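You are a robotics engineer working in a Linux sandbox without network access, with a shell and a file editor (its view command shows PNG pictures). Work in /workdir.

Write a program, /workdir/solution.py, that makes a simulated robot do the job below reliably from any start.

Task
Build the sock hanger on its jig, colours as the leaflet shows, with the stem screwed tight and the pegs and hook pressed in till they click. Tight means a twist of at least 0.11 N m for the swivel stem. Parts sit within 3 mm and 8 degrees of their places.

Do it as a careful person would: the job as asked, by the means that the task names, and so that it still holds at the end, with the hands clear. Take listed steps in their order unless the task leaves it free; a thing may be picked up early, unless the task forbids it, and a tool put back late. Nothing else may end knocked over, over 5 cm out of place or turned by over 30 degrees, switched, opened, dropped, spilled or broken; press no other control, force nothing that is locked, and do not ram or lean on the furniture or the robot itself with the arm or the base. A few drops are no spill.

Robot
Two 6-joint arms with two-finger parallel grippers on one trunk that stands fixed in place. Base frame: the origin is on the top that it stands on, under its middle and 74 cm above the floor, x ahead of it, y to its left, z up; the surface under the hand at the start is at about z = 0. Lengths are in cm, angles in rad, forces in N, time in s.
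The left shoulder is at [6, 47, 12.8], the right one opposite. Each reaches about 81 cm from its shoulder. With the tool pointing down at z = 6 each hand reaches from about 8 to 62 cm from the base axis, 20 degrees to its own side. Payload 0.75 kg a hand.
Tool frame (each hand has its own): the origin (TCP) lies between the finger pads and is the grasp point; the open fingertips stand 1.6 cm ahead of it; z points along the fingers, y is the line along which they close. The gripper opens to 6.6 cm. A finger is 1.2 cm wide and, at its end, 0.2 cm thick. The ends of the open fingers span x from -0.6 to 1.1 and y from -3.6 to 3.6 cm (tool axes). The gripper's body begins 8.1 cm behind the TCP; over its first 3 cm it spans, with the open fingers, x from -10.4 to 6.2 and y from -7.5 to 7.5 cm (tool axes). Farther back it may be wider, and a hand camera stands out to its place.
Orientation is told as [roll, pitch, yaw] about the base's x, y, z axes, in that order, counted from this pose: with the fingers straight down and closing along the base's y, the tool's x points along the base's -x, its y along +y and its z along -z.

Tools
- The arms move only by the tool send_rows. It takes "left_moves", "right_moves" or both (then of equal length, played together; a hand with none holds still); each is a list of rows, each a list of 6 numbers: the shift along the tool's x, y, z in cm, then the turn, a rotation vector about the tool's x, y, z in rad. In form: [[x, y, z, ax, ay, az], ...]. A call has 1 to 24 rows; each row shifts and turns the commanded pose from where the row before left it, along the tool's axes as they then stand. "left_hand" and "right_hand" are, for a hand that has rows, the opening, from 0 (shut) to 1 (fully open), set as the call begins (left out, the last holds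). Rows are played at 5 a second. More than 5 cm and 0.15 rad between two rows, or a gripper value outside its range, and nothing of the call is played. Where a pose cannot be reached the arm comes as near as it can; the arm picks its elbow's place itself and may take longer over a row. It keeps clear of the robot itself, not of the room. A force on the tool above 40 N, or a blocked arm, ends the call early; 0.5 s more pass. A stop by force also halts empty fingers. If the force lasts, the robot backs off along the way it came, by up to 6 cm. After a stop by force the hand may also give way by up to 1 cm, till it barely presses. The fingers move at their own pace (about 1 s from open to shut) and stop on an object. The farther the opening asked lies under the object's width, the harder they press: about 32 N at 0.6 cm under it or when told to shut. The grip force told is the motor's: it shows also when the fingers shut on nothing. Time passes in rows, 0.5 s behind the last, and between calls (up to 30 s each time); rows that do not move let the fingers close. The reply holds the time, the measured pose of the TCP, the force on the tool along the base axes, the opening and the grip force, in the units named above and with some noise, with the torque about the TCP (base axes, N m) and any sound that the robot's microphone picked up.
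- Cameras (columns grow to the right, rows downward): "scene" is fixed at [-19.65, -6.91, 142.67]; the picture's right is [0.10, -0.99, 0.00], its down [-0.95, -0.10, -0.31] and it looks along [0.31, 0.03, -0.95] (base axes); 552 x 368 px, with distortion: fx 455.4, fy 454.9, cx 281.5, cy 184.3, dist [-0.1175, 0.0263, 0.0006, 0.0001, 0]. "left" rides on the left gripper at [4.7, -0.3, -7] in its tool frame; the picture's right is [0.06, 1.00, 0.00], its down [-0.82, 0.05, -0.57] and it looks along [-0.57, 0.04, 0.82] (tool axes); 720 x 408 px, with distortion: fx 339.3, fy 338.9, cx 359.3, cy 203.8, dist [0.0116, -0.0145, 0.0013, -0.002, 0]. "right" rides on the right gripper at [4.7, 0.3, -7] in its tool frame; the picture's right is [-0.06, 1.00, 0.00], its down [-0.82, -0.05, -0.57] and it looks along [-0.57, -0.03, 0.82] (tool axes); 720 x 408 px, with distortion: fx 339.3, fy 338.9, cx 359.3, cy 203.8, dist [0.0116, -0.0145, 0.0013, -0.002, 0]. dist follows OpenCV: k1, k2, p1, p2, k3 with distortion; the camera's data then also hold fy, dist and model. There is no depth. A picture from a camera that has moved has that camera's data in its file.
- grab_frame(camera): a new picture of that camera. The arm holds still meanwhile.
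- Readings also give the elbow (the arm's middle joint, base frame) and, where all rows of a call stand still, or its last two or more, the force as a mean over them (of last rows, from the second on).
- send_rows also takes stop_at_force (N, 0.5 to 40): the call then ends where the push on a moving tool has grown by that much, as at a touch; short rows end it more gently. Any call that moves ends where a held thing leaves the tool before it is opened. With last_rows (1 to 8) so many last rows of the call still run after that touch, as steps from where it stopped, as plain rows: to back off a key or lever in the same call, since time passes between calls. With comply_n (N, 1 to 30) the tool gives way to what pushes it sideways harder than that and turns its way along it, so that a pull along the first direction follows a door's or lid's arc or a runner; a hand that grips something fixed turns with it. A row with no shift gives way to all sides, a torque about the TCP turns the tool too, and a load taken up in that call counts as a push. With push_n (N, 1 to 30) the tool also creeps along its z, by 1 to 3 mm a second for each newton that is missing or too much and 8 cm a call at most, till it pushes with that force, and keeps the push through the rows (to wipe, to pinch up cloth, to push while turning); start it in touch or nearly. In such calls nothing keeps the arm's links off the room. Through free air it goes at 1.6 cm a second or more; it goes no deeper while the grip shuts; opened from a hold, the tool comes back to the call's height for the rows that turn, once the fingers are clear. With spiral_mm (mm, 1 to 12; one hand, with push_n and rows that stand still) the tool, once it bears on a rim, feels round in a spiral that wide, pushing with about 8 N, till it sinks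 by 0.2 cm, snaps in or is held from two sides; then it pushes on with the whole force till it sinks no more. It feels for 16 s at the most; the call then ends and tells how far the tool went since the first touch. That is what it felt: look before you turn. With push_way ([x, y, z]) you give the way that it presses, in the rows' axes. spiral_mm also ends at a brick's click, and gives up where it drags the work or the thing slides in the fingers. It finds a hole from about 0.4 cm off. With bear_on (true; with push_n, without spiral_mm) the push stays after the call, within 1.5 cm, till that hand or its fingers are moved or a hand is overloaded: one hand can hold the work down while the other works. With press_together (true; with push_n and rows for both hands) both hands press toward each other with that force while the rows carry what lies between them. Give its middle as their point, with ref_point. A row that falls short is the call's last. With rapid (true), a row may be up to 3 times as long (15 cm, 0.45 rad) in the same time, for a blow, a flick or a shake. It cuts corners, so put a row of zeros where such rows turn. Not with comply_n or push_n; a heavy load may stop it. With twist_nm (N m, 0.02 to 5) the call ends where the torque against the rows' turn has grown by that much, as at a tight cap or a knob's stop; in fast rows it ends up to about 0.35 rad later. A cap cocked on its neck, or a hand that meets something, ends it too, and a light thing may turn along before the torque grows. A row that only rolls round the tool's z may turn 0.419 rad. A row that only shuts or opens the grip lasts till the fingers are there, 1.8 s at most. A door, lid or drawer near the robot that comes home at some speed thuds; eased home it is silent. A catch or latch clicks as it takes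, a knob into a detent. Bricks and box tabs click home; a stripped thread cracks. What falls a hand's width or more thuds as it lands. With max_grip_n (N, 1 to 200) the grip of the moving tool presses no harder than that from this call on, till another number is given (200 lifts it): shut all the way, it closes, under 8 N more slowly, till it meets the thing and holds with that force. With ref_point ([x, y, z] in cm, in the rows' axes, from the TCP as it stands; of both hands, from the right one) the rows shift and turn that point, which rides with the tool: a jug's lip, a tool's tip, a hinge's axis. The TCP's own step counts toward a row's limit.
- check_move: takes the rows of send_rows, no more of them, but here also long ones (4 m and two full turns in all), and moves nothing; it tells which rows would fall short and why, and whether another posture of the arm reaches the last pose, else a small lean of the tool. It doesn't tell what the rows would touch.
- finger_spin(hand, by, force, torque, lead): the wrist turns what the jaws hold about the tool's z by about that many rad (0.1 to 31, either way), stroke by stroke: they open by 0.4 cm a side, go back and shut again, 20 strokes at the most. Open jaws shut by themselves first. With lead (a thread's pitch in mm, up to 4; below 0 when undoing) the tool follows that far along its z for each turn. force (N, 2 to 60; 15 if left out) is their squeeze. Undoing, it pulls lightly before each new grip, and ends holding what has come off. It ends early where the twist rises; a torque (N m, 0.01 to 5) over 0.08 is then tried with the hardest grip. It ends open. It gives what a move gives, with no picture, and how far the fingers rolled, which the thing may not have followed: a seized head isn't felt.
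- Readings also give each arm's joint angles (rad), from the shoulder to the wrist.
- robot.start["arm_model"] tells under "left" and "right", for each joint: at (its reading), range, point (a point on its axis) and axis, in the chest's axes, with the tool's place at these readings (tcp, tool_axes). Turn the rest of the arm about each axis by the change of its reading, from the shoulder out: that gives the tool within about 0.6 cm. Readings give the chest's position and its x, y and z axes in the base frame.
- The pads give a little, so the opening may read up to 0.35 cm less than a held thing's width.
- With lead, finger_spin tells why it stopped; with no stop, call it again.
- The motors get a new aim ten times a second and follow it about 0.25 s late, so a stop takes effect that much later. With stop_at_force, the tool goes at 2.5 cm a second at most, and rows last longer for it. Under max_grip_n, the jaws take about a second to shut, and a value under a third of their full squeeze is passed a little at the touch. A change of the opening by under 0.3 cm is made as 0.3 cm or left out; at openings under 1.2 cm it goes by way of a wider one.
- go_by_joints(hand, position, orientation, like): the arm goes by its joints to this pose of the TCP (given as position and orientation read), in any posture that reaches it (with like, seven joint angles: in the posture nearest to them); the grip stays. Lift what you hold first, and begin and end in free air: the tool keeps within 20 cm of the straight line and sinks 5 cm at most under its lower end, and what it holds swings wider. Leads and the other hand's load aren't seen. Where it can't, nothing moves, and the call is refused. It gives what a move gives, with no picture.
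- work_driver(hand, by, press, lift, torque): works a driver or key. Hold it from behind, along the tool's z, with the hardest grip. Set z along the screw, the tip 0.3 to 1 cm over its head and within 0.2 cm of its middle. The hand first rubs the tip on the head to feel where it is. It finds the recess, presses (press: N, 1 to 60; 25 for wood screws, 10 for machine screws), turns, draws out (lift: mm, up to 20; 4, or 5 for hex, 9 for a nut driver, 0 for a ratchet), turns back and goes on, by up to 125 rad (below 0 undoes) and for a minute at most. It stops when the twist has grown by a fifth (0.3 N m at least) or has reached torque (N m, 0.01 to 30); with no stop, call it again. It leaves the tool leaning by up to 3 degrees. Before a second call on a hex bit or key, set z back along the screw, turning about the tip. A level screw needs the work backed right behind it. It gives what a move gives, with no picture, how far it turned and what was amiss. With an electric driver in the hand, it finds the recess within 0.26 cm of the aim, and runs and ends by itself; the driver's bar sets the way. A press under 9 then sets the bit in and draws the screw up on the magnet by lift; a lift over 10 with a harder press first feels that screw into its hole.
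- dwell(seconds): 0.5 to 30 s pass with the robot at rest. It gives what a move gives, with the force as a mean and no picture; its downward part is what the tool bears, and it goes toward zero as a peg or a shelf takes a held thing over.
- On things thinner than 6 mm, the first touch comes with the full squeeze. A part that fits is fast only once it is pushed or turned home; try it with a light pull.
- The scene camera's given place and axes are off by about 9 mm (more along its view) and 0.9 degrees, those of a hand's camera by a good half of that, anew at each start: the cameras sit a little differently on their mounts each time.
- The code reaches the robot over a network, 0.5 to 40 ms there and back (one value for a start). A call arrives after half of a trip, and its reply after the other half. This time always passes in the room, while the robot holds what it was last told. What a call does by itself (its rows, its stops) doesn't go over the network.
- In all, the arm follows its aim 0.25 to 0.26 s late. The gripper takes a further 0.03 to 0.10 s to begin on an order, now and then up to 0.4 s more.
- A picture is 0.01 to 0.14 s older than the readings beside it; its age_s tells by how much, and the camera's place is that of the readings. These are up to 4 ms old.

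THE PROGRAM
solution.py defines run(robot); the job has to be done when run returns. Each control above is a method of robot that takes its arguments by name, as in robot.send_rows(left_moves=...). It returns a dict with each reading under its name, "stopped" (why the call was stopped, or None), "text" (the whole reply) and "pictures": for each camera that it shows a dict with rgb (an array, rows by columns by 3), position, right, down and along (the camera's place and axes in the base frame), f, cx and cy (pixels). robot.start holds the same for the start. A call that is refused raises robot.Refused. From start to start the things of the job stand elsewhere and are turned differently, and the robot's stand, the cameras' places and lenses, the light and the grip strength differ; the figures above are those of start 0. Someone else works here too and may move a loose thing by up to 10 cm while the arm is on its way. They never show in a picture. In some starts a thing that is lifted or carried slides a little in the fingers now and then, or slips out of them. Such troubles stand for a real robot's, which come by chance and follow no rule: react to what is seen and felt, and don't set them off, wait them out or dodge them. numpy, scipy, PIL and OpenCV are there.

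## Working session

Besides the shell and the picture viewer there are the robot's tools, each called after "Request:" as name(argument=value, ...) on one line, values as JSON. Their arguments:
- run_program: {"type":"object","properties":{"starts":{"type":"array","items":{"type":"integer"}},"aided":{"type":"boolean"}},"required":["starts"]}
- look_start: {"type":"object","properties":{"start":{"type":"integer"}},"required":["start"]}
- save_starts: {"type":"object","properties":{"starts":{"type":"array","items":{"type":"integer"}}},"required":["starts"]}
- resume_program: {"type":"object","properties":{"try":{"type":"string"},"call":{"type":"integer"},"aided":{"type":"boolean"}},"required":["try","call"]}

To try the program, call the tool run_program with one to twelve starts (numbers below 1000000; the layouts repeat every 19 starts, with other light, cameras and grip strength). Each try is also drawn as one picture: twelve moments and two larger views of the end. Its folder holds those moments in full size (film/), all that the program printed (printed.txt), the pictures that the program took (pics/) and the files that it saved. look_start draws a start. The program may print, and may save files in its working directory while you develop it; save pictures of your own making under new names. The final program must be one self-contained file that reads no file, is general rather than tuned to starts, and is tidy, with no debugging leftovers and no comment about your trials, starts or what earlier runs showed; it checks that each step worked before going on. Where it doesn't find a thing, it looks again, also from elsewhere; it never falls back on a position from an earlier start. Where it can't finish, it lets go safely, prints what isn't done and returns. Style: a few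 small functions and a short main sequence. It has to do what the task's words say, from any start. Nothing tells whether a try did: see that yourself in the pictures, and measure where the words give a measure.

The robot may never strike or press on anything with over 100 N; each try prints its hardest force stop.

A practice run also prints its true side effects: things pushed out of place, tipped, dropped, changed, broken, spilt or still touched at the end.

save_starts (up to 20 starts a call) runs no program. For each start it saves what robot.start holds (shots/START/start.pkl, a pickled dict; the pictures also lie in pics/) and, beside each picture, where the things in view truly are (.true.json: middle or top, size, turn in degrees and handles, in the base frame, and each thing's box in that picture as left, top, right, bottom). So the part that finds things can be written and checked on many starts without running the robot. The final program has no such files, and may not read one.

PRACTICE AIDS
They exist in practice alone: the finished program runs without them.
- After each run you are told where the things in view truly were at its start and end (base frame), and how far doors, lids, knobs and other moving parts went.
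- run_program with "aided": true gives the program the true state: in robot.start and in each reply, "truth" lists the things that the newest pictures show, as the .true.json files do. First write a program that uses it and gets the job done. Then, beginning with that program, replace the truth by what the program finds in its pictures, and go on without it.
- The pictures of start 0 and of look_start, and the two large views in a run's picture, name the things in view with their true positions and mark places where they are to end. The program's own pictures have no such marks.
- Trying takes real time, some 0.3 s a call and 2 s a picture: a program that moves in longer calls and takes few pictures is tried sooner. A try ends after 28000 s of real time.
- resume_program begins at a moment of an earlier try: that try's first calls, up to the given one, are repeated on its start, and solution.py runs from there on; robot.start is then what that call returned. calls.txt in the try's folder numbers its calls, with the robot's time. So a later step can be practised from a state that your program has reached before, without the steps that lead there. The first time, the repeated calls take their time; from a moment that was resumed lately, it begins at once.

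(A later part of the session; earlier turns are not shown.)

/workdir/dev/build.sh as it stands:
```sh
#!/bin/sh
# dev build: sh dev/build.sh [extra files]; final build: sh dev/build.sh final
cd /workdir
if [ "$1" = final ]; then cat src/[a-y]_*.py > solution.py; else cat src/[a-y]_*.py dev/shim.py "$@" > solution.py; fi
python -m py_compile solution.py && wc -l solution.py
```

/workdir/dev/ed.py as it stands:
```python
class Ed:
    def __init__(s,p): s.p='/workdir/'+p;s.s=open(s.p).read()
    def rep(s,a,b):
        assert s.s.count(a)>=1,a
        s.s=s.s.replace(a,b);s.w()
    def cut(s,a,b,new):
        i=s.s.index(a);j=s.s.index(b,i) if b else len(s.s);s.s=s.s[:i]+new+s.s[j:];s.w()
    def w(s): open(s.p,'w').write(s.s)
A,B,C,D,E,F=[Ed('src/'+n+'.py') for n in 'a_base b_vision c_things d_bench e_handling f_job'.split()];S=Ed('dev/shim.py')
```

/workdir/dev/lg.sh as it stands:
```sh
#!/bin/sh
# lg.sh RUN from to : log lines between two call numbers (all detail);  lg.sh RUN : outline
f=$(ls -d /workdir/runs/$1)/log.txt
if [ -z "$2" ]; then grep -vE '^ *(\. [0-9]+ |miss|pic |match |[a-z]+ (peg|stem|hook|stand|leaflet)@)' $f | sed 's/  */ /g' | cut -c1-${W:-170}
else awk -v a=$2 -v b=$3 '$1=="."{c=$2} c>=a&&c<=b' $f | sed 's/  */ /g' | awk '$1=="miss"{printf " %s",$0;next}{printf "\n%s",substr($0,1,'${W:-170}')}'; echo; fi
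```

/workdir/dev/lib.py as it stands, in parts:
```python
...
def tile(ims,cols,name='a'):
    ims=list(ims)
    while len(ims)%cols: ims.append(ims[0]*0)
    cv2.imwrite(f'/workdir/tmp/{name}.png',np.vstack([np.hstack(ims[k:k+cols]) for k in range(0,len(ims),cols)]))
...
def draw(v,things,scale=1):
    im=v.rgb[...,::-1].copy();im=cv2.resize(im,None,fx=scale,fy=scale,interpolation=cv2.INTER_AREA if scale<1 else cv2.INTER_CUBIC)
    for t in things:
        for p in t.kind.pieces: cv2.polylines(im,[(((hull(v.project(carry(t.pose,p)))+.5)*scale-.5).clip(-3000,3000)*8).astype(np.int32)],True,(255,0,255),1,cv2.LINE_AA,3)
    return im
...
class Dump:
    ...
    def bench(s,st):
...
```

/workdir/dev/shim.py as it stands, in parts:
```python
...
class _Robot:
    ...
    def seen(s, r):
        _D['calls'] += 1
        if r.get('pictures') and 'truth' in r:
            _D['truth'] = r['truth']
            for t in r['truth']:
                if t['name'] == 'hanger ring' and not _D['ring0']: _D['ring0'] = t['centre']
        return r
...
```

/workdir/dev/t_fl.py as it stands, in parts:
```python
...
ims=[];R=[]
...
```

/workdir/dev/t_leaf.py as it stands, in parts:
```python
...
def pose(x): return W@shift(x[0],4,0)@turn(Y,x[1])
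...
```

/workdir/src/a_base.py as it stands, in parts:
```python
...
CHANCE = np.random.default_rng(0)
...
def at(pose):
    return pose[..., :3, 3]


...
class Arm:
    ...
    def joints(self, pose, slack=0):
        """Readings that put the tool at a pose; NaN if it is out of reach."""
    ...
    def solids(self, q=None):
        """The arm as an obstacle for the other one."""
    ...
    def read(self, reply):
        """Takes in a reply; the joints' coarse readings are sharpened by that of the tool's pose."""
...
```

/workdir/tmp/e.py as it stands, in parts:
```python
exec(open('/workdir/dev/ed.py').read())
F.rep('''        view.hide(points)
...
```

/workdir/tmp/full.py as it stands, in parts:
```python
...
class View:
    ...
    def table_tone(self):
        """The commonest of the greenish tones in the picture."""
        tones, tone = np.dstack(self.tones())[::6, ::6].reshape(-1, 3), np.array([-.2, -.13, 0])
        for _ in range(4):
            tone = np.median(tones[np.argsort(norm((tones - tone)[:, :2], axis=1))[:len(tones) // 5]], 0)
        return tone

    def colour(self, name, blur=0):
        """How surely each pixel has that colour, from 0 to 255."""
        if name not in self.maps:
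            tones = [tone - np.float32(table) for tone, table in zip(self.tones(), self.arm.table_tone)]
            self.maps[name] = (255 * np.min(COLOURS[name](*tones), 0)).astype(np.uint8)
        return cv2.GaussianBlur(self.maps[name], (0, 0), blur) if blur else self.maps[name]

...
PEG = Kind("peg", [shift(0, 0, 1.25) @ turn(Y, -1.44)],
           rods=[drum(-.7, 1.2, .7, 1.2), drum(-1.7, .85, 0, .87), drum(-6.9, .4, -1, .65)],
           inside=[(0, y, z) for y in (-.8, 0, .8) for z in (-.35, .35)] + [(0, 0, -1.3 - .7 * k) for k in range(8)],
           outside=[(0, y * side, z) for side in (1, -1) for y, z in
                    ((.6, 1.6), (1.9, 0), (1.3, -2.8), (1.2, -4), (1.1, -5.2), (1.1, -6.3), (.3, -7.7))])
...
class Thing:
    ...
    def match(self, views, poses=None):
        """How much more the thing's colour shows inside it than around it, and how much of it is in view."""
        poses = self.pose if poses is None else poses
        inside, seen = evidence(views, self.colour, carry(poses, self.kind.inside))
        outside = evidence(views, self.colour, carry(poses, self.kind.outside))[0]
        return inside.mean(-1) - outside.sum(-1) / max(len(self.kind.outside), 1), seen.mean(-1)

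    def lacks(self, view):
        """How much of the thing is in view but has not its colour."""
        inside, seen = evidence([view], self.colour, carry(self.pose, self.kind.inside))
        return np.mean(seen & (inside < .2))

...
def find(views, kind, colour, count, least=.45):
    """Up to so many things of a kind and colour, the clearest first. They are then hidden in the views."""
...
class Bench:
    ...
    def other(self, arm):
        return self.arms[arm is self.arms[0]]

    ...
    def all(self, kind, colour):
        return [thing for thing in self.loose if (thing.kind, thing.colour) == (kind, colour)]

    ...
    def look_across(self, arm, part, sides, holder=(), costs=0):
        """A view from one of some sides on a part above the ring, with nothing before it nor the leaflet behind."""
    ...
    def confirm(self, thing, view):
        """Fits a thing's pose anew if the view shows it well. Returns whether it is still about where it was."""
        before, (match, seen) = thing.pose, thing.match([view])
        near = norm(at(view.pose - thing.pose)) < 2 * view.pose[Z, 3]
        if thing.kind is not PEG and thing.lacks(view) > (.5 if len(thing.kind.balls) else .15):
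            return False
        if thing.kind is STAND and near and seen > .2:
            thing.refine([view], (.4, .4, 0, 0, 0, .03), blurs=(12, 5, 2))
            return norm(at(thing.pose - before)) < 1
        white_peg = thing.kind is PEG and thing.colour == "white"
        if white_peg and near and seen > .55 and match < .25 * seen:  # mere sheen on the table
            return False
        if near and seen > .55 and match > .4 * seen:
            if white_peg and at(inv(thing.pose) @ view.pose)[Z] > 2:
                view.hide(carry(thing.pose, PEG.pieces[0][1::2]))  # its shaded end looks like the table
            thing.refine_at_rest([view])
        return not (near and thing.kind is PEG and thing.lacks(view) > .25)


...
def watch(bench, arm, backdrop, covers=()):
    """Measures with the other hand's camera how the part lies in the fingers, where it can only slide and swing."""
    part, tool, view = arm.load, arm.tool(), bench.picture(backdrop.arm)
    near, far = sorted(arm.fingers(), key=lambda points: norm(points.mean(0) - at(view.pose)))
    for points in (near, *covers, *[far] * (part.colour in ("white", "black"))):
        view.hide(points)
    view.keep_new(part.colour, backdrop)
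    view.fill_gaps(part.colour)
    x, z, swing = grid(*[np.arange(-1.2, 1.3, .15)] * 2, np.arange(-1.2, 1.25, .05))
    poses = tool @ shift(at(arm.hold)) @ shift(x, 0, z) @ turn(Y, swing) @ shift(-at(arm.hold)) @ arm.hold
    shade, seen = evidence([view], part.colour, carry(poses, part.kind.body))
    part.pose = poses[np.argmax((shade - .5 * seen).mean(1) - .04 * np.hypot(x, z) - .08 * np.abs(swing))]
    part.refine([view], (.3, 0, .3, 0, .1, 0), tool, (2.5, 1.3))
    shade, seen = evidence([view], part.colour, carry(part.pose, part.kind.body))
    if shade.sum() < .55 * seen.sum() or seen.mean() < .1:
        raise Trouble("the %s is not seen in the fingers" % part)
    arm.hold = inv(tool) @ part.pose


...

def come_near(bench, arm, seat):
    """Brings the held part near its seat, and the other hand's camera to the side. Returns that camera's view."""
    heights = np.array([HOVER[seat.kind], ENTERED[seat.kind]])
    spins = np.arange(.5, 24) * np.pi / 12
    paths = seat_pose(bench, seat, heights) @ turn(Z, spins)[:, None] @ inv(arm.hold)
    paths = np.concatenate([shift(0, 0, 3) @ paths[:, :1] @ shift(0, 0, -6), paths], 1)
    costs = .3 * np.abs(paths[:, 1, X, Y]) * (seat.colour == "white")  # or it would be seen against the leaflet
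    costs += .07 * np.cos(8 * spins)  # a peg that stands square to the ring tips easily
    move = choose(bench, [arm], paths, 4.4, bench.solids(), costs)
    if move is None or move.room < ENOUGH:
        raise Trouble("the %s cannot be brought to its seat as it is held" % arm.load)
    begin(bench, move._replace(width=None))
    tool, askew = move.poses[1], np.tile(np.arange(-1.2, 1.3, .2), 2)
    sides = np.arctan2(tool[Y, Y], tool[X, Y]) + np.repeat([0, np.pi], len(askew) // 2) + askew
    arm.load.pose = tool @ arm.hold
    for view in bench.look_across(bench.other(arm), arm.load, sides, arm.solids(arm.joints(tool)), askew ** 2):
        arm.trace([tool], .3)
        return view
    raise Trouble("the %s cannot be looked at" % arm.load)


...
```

View /workdir/tmp/a.png

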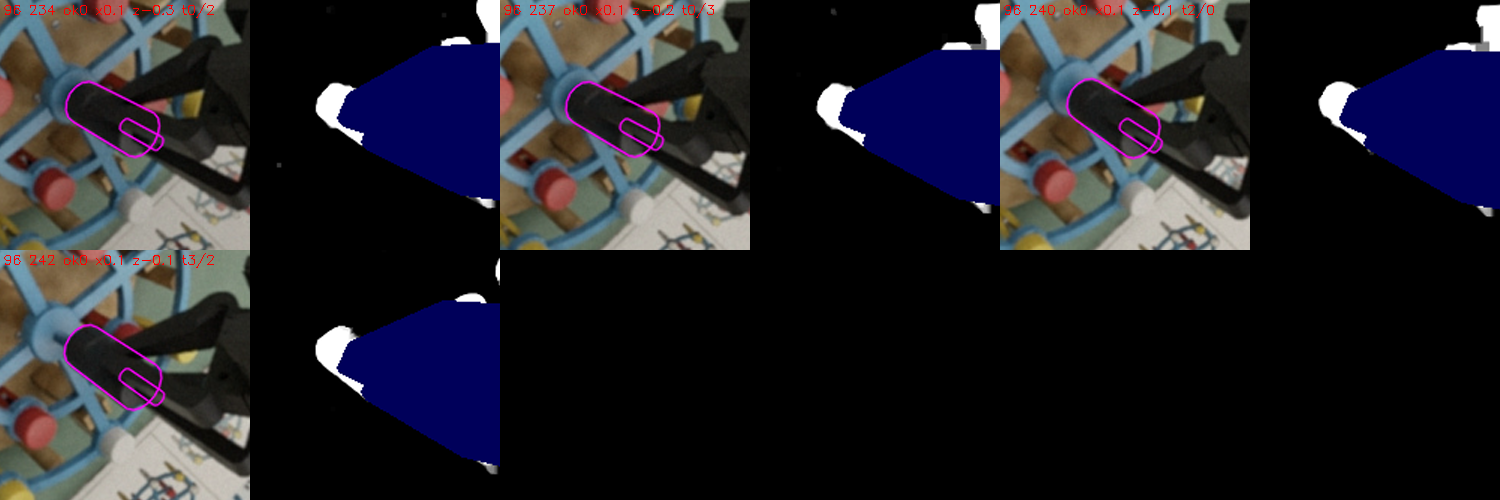

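```bash
cd /workdir; export OMP_NUM_THREADS=1; python - <<'E'
exec(open('dev/ed.py').read())
F.rep('or seen.mean() < .1:','or seen.mean() < .06:')
F.rep('''def come_near(bench, arm, seat):
    """Brings the held part near its seat, and the other hand's camera to the side. Returns that camera's view."""''','''def come_near(bench, arm, seat, attempt):
    """Brings the held part near its seat, and the other hand's camera to the side. Returns that camera's view."""''')
F.rep('''    for view in bench.look_across(bench.other(arm), arm.load, sides, arm.solids(arm.joints(tool)), askew ** 2):''','''    costs = askew ** 2 + .4 * attempt * CHANCE.random(len(askew))  # a later attempt looks from elsewhere
    for view in bench.look_across(bench.other(arm), arm.load, sides, arm.solids(arm.joints(tool)), costs):''')
F.rep('''    for _ in range(4):
        backdrop = come_near(bench, arm, seat)''','''    for attempt in range(4):
        backdrop = come_near(bench, arm, seat, attempt)''')
E
C=black python dev/t_w5.py 054_start96 | tail -5 | head -2; W=200 sh dev/lg.sh 054_start103 806 826 | cut -c1-200; grep -A16 "< survey" runs/054_start103/log.txt | grep "yellow peg@" | tail -3
```

```text
black   0 n  5 fail 0 mean [ 0.05 -0.05 -0.17  0.75] sd [0.06 0.02 0.05 0.93] max [0.12 0.08 0.23 1.91]
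black   1 n  4 fail 0 mean [ 0.05 -0.04 -0.19  1.15] sd [0.09 0.02 0.1  1.66] max [0.13 0.06 0.32 2.56]

 . 806 1486.0 r 10 [ 47.8 -11.43 11.53] F [4.6, 5.9, 0.9] Tz 0.02 w 3.3 0.1 q [-0.2 1.13 2.41] 
 pic 145 right call 807 [45.95 -7.19 17.97]
 > check view145 call 807 ev 227
 < check [0, 0, 1] cpu 0.1
 > plan_pick [yellow peg@[ 51.39 -11.25 1.25][-0.05 -0.99 0.13]] call 807 ev 228
 < plan_pick [free Move(right room 0.80 score 0.52 w3.2 to [ 50.98 -11.45 2.38] z[ 0.34 -0. -0.94] q[ 0.8 0.52 1.21 -0.21 1.14 2.41] yellow peg@[ 51.39 -11.25 1.25][-0.05 -0.99 0.13])] TRUE-EST [0.01 
 . 808 1487.2 r 2 [ 47.56 -11.51 11.68] F [3.9, 4.8, -0.5] Tz 0.03 w 3.3 0.1 q [-0.21 1.14 2.42] 
 > take Move(right room 0.80 score 0.52 w3.2 to [ 50.98 -11.45 2.38] z[ 0.34 -0. -0.94] q[ 0.8 0.52 1.21 -0.21 1.14 2.41] yellow peg@[ 51.39 -11.25 1.25][-0.05 -0.99 0.13]) call 808 ev 229
 . 809 1489.8 r 7 [ 48.7 -11.29 8.93] F [0.3, 0.1, 1.7] Tz 0.03 w 3.3 0.0 q [-0.22 1.07 2.42]   miss [-0.08 0.15 0.44]
 . 810 1491.1 r 4 [ 48.72 -11.31 8.57] F [-0.7, 0.5, 0.7] Tz -0.03 w 3.3 0.1 q [-0.21 1.06 2.42]   miss [-0.05 0.13 0.08]
 . 811 1492.9 r 6 [ 49.55 -11.39 6.26] F [-0.4, -0.2, 1.7] Tz 0.01 w 3.3 0.1 q [-0.21 1.02 2.42]   miss [-0.07 0.06 0.12]
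 . 812 1494.4 r 5 [ 50.26 -11.53 4.14] F [-4.8, -4.2, 0.8] Tz 0.01 w 3.3 0.1 q [-0.22 0.98 2.42]   miss [-0.04 -0.09 -0.12]
 . 813 1496.0 r 5 [ 50.94 -11.34 2.28] F [-4.7, -4.5, 1.0] Tz -0.03 w 3.3 0.0 q [-0.22 0.95 2.42]   miss [-0.04 0.1 -0.1 ]
 . 814 1497.1 r 2 [ 51.03 -11.35 2.3 ] F [-4.8, -4.8, 0.7] Tz 0.03 w 2.24 33.7 q [-0.22 0.95 2.42] 
 > plan_lift right call 814 ev 230
 < plan_lift Move(right room 0.80 score 0.77 w2.24 to [ 50.1 -11.73 12.3 ] z[ 0.34 -0. -0.94] q[ 0.75 0.72 1.2 -0.22 0.95 2.42] None) [-0.92 -0.38 10. ] cpu 0.1
 . 815 1499.1 r 5 [ 50.52 -11.81 4.14] F [5.8, 5.4, -1.5] Tz -0.03 w 2.24 32.8 q [-0.23 0.99 2.42]   miss [ 0.14 -0.19 -0.17]
 . 816 1501.1 r 6 [ 50.09 -11.84 6.55] F [-0.8, 1.4, -2.0] Tz -0.03 w 2.24 32.7 q [-0.21 1.04 2.4 ]   miss [-0.01 -0.11 -0.25]
 . 817 1502.6 r 5 [ 50.16 -11.77 12.12] F [-0.2, -0.4, -2.3] Tz -0.05 w 2.24 33.0 q [-0.2 1.19 2.36]   miss [ 0.05 -0.04 -0.18]
 > lay_down right call 817 ev 231
 . 818 1507.2 r 19 [ 50.81 -36.05 13.1 ] F [0.5, -0.2, 1.4] Tz -0.05 w 2.24 32.8 q [-0.01 1.26 2.59] 
 . 819 1511.7 r 17 [ 50.86 -36.05 3.82] F [0.4, 0.2, 2.2] Tz 0.05 w 2.24 32.9 q [-0.02 1.03 2.62]   miss [ 0.08 0.03 -0.23]
 . 820 1513.0 r 4 [ 50.84 -36.03 2.49] F [1.3, 0.3, 1.2] Tz -0.01 w 2.24 33.3 q [-0.02 0.99 2.62]   miss [ 0.06 0.05 -0.05]
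 . 821 1514.1 r 2 [ 50.81 -36.17 2.47] F [0.2, 0.3, 1.3] Tz 0.01 w 3.33 0.0 q [-0.03 0.99 2.62] 
 . 822 1516.2 r 8 [ 50.56 -36.31 12.09] F [-0.5, 0.7, -2.2] Tz -0.03 w 3.33 0.1 q [-0.02 1.27 2.61]   miss [-0.22 -0.23 -0.46]
 > plan_pick [yellow peg@[ 51.06 -35.95 1.29][-0.7 -0.7 0.13]] call 822 ev 232
 < plan_pick [take Move(right room 0.80 score 0.88 w3.3 to [ 50.74 -36.18 2.13] z[ 0.21 0.1 -0.97] q[0.2 0.17 1.74 0.12 0.97 2.47] yellow peg@[ 51.06 -35.95 1.29][-0.7 -0.7 0.13])] TRUE? cpu 0.0
 . 823 1517.6 r 4 [ 48.73 -37.01 12.09] F [4.6, 1.9, 0.6] Tz -0.06 w 3.33 0.0 q [0.12 0.98 2.47] 
 pic 146 right call 824 [ 50.43 -34.85 19.52]
 > check view146 call 824 ev 233
 < check [0, 0, 0] cpu 0.3
 > plan_pick [] call 824 ev 234
 !! plan_pick Trouble('the part was not found')
 !! fetch Trouble('the part was not found')
!! mount Trouble('the part was not found')
> clear_hands call 824 ev 235
 . 825 go_by_joints
 . 826 1524.0 r 24 [ 33.04 -44.02 34.54] F [-0.2, 1.3, -2.2] Tz -0.06 w 3.33 0.1 q [0. 1.7 0. ] 
  < plan_pick [take Move(right room 0.80 score 0.88 w3.3 to [ 51.33 -36.93   1.98] z[ 0.28  0.32 -0.9 ] q[0.01 0.13 1.88 0.49 0.84 2.02] yellow peg@[ 51.71 -36.5    1.25][-0.65 -0.75  0.13])] TRUE-EST [-0.24 -0.2   0.05] tilt 82/83 cpu 0.0
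  > plan_pick  [yellow peg@[ 51.66 -36.52   1.25][-0.67 -0.73  0.13]] call 879 ev 243
  < plan_pick [take Move(right room 0.80 score 0.97 w3.3 to [ 51.28 -36.95   1.98] z[ 0.29  0.32 -0.9 ] q[0.01 0.12 1.89 0.49 0.83 2.05] yellow peg@[ 51.66 -36.52   1.25][-0.67 -0.73  0.13])] TRUE-EST [-0.25 -0.14  0.05] tilt 82/83 cpu 0.0
```

```bash
cd /workdir; export OMP_NUM_THREADS=1; cat > dev/t_ph.py <<'E'
exec(open('/workdir/dev/lib.py').read())
D_=Dump('054_start103');ims=[]
for n,ev in ((146,233),):
    b=D_.bench(ev);v=D_.view(n);ims.append(draw(v,b.loose));c=v.colour('yellow')*v.clear
    ims.append(np.dstack([c,c,(1-v.clear)*90+c]).astype(np.uint8))
    for t in b.all(PEG,'yellow'):
        print(n,at(t.pose),t.match([v]),t.lacks(v));print(b.confirm(t,v),at(t.pose),t.pose[:3,2],t.match([v]),t.lacks(v));print([(at(x.pose),x.match([v])) for x in find([v],PEG,'yellow',2,.4)])
tile(ims,2)
E
python dev/t_ph.py
```

```text
146 [ 51.06 -35.95   1.29] (np.float64(0.2142857142857143), np.float64(0.6428571428571429)) 0.2857142857142857
False [ 51.06 -35.95   1.29] [-0.7  -0.7   0.13] (np.float64(0.2142857142857143), np.float64(0.6428571428571429)) 0.2857142857142857
[(array([ 51.67, -36.56,   1.25]), (np.float64(0.0), np.float64(0.0)))]
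```

View /workdir/tmp/a.png

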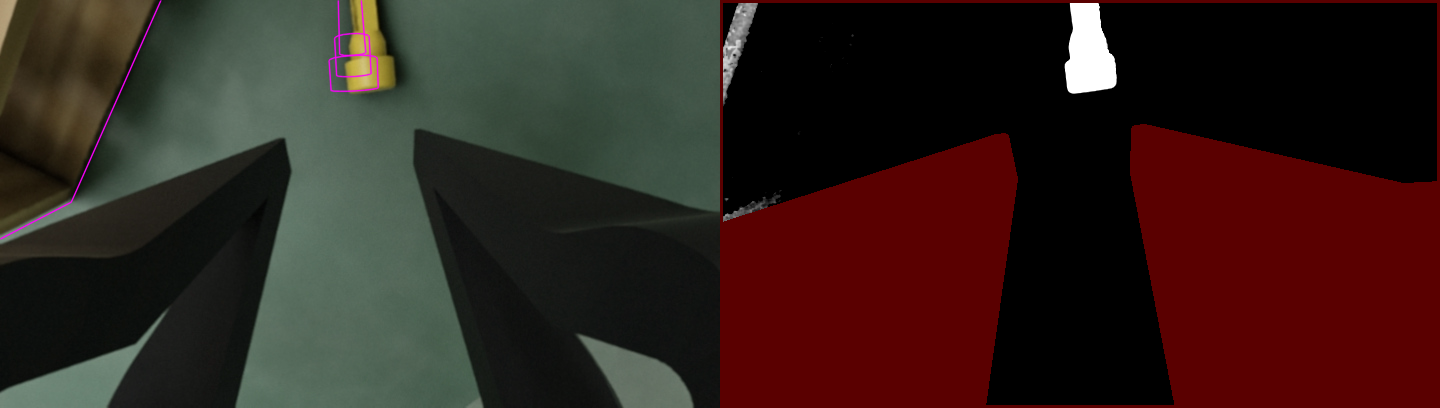

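```bash
cd /workdir; export OMP_NUM_THREADS=1; python - <<'E'
exec(open('dev/ed.py').read())
D.rep('match > .4 * seen:','match > .3 * seen:')
E
python dev/t_ph.py; sh dev/build.sh; awk 'length>120' src/*.py; rm -rf tmp/src_058; cp -r src tmp/src_058
```

```text
146 [ 51.06 -35.95   1.29] (np.float64(0.2142857142857143), np.float64(0.6428571428571429)) 0.2857142857142857
True [ 51.66 -36.56   1.29] [-0.66 -0.74  0.13] (np.float64(0.6428571428571429), np.float64(0.6428571428571429)) 0.0
[(array([ 51.67, -36.56,   1.25]), (np.float64(0.0), np.float64(0.0)))]
1699 solution.py
```

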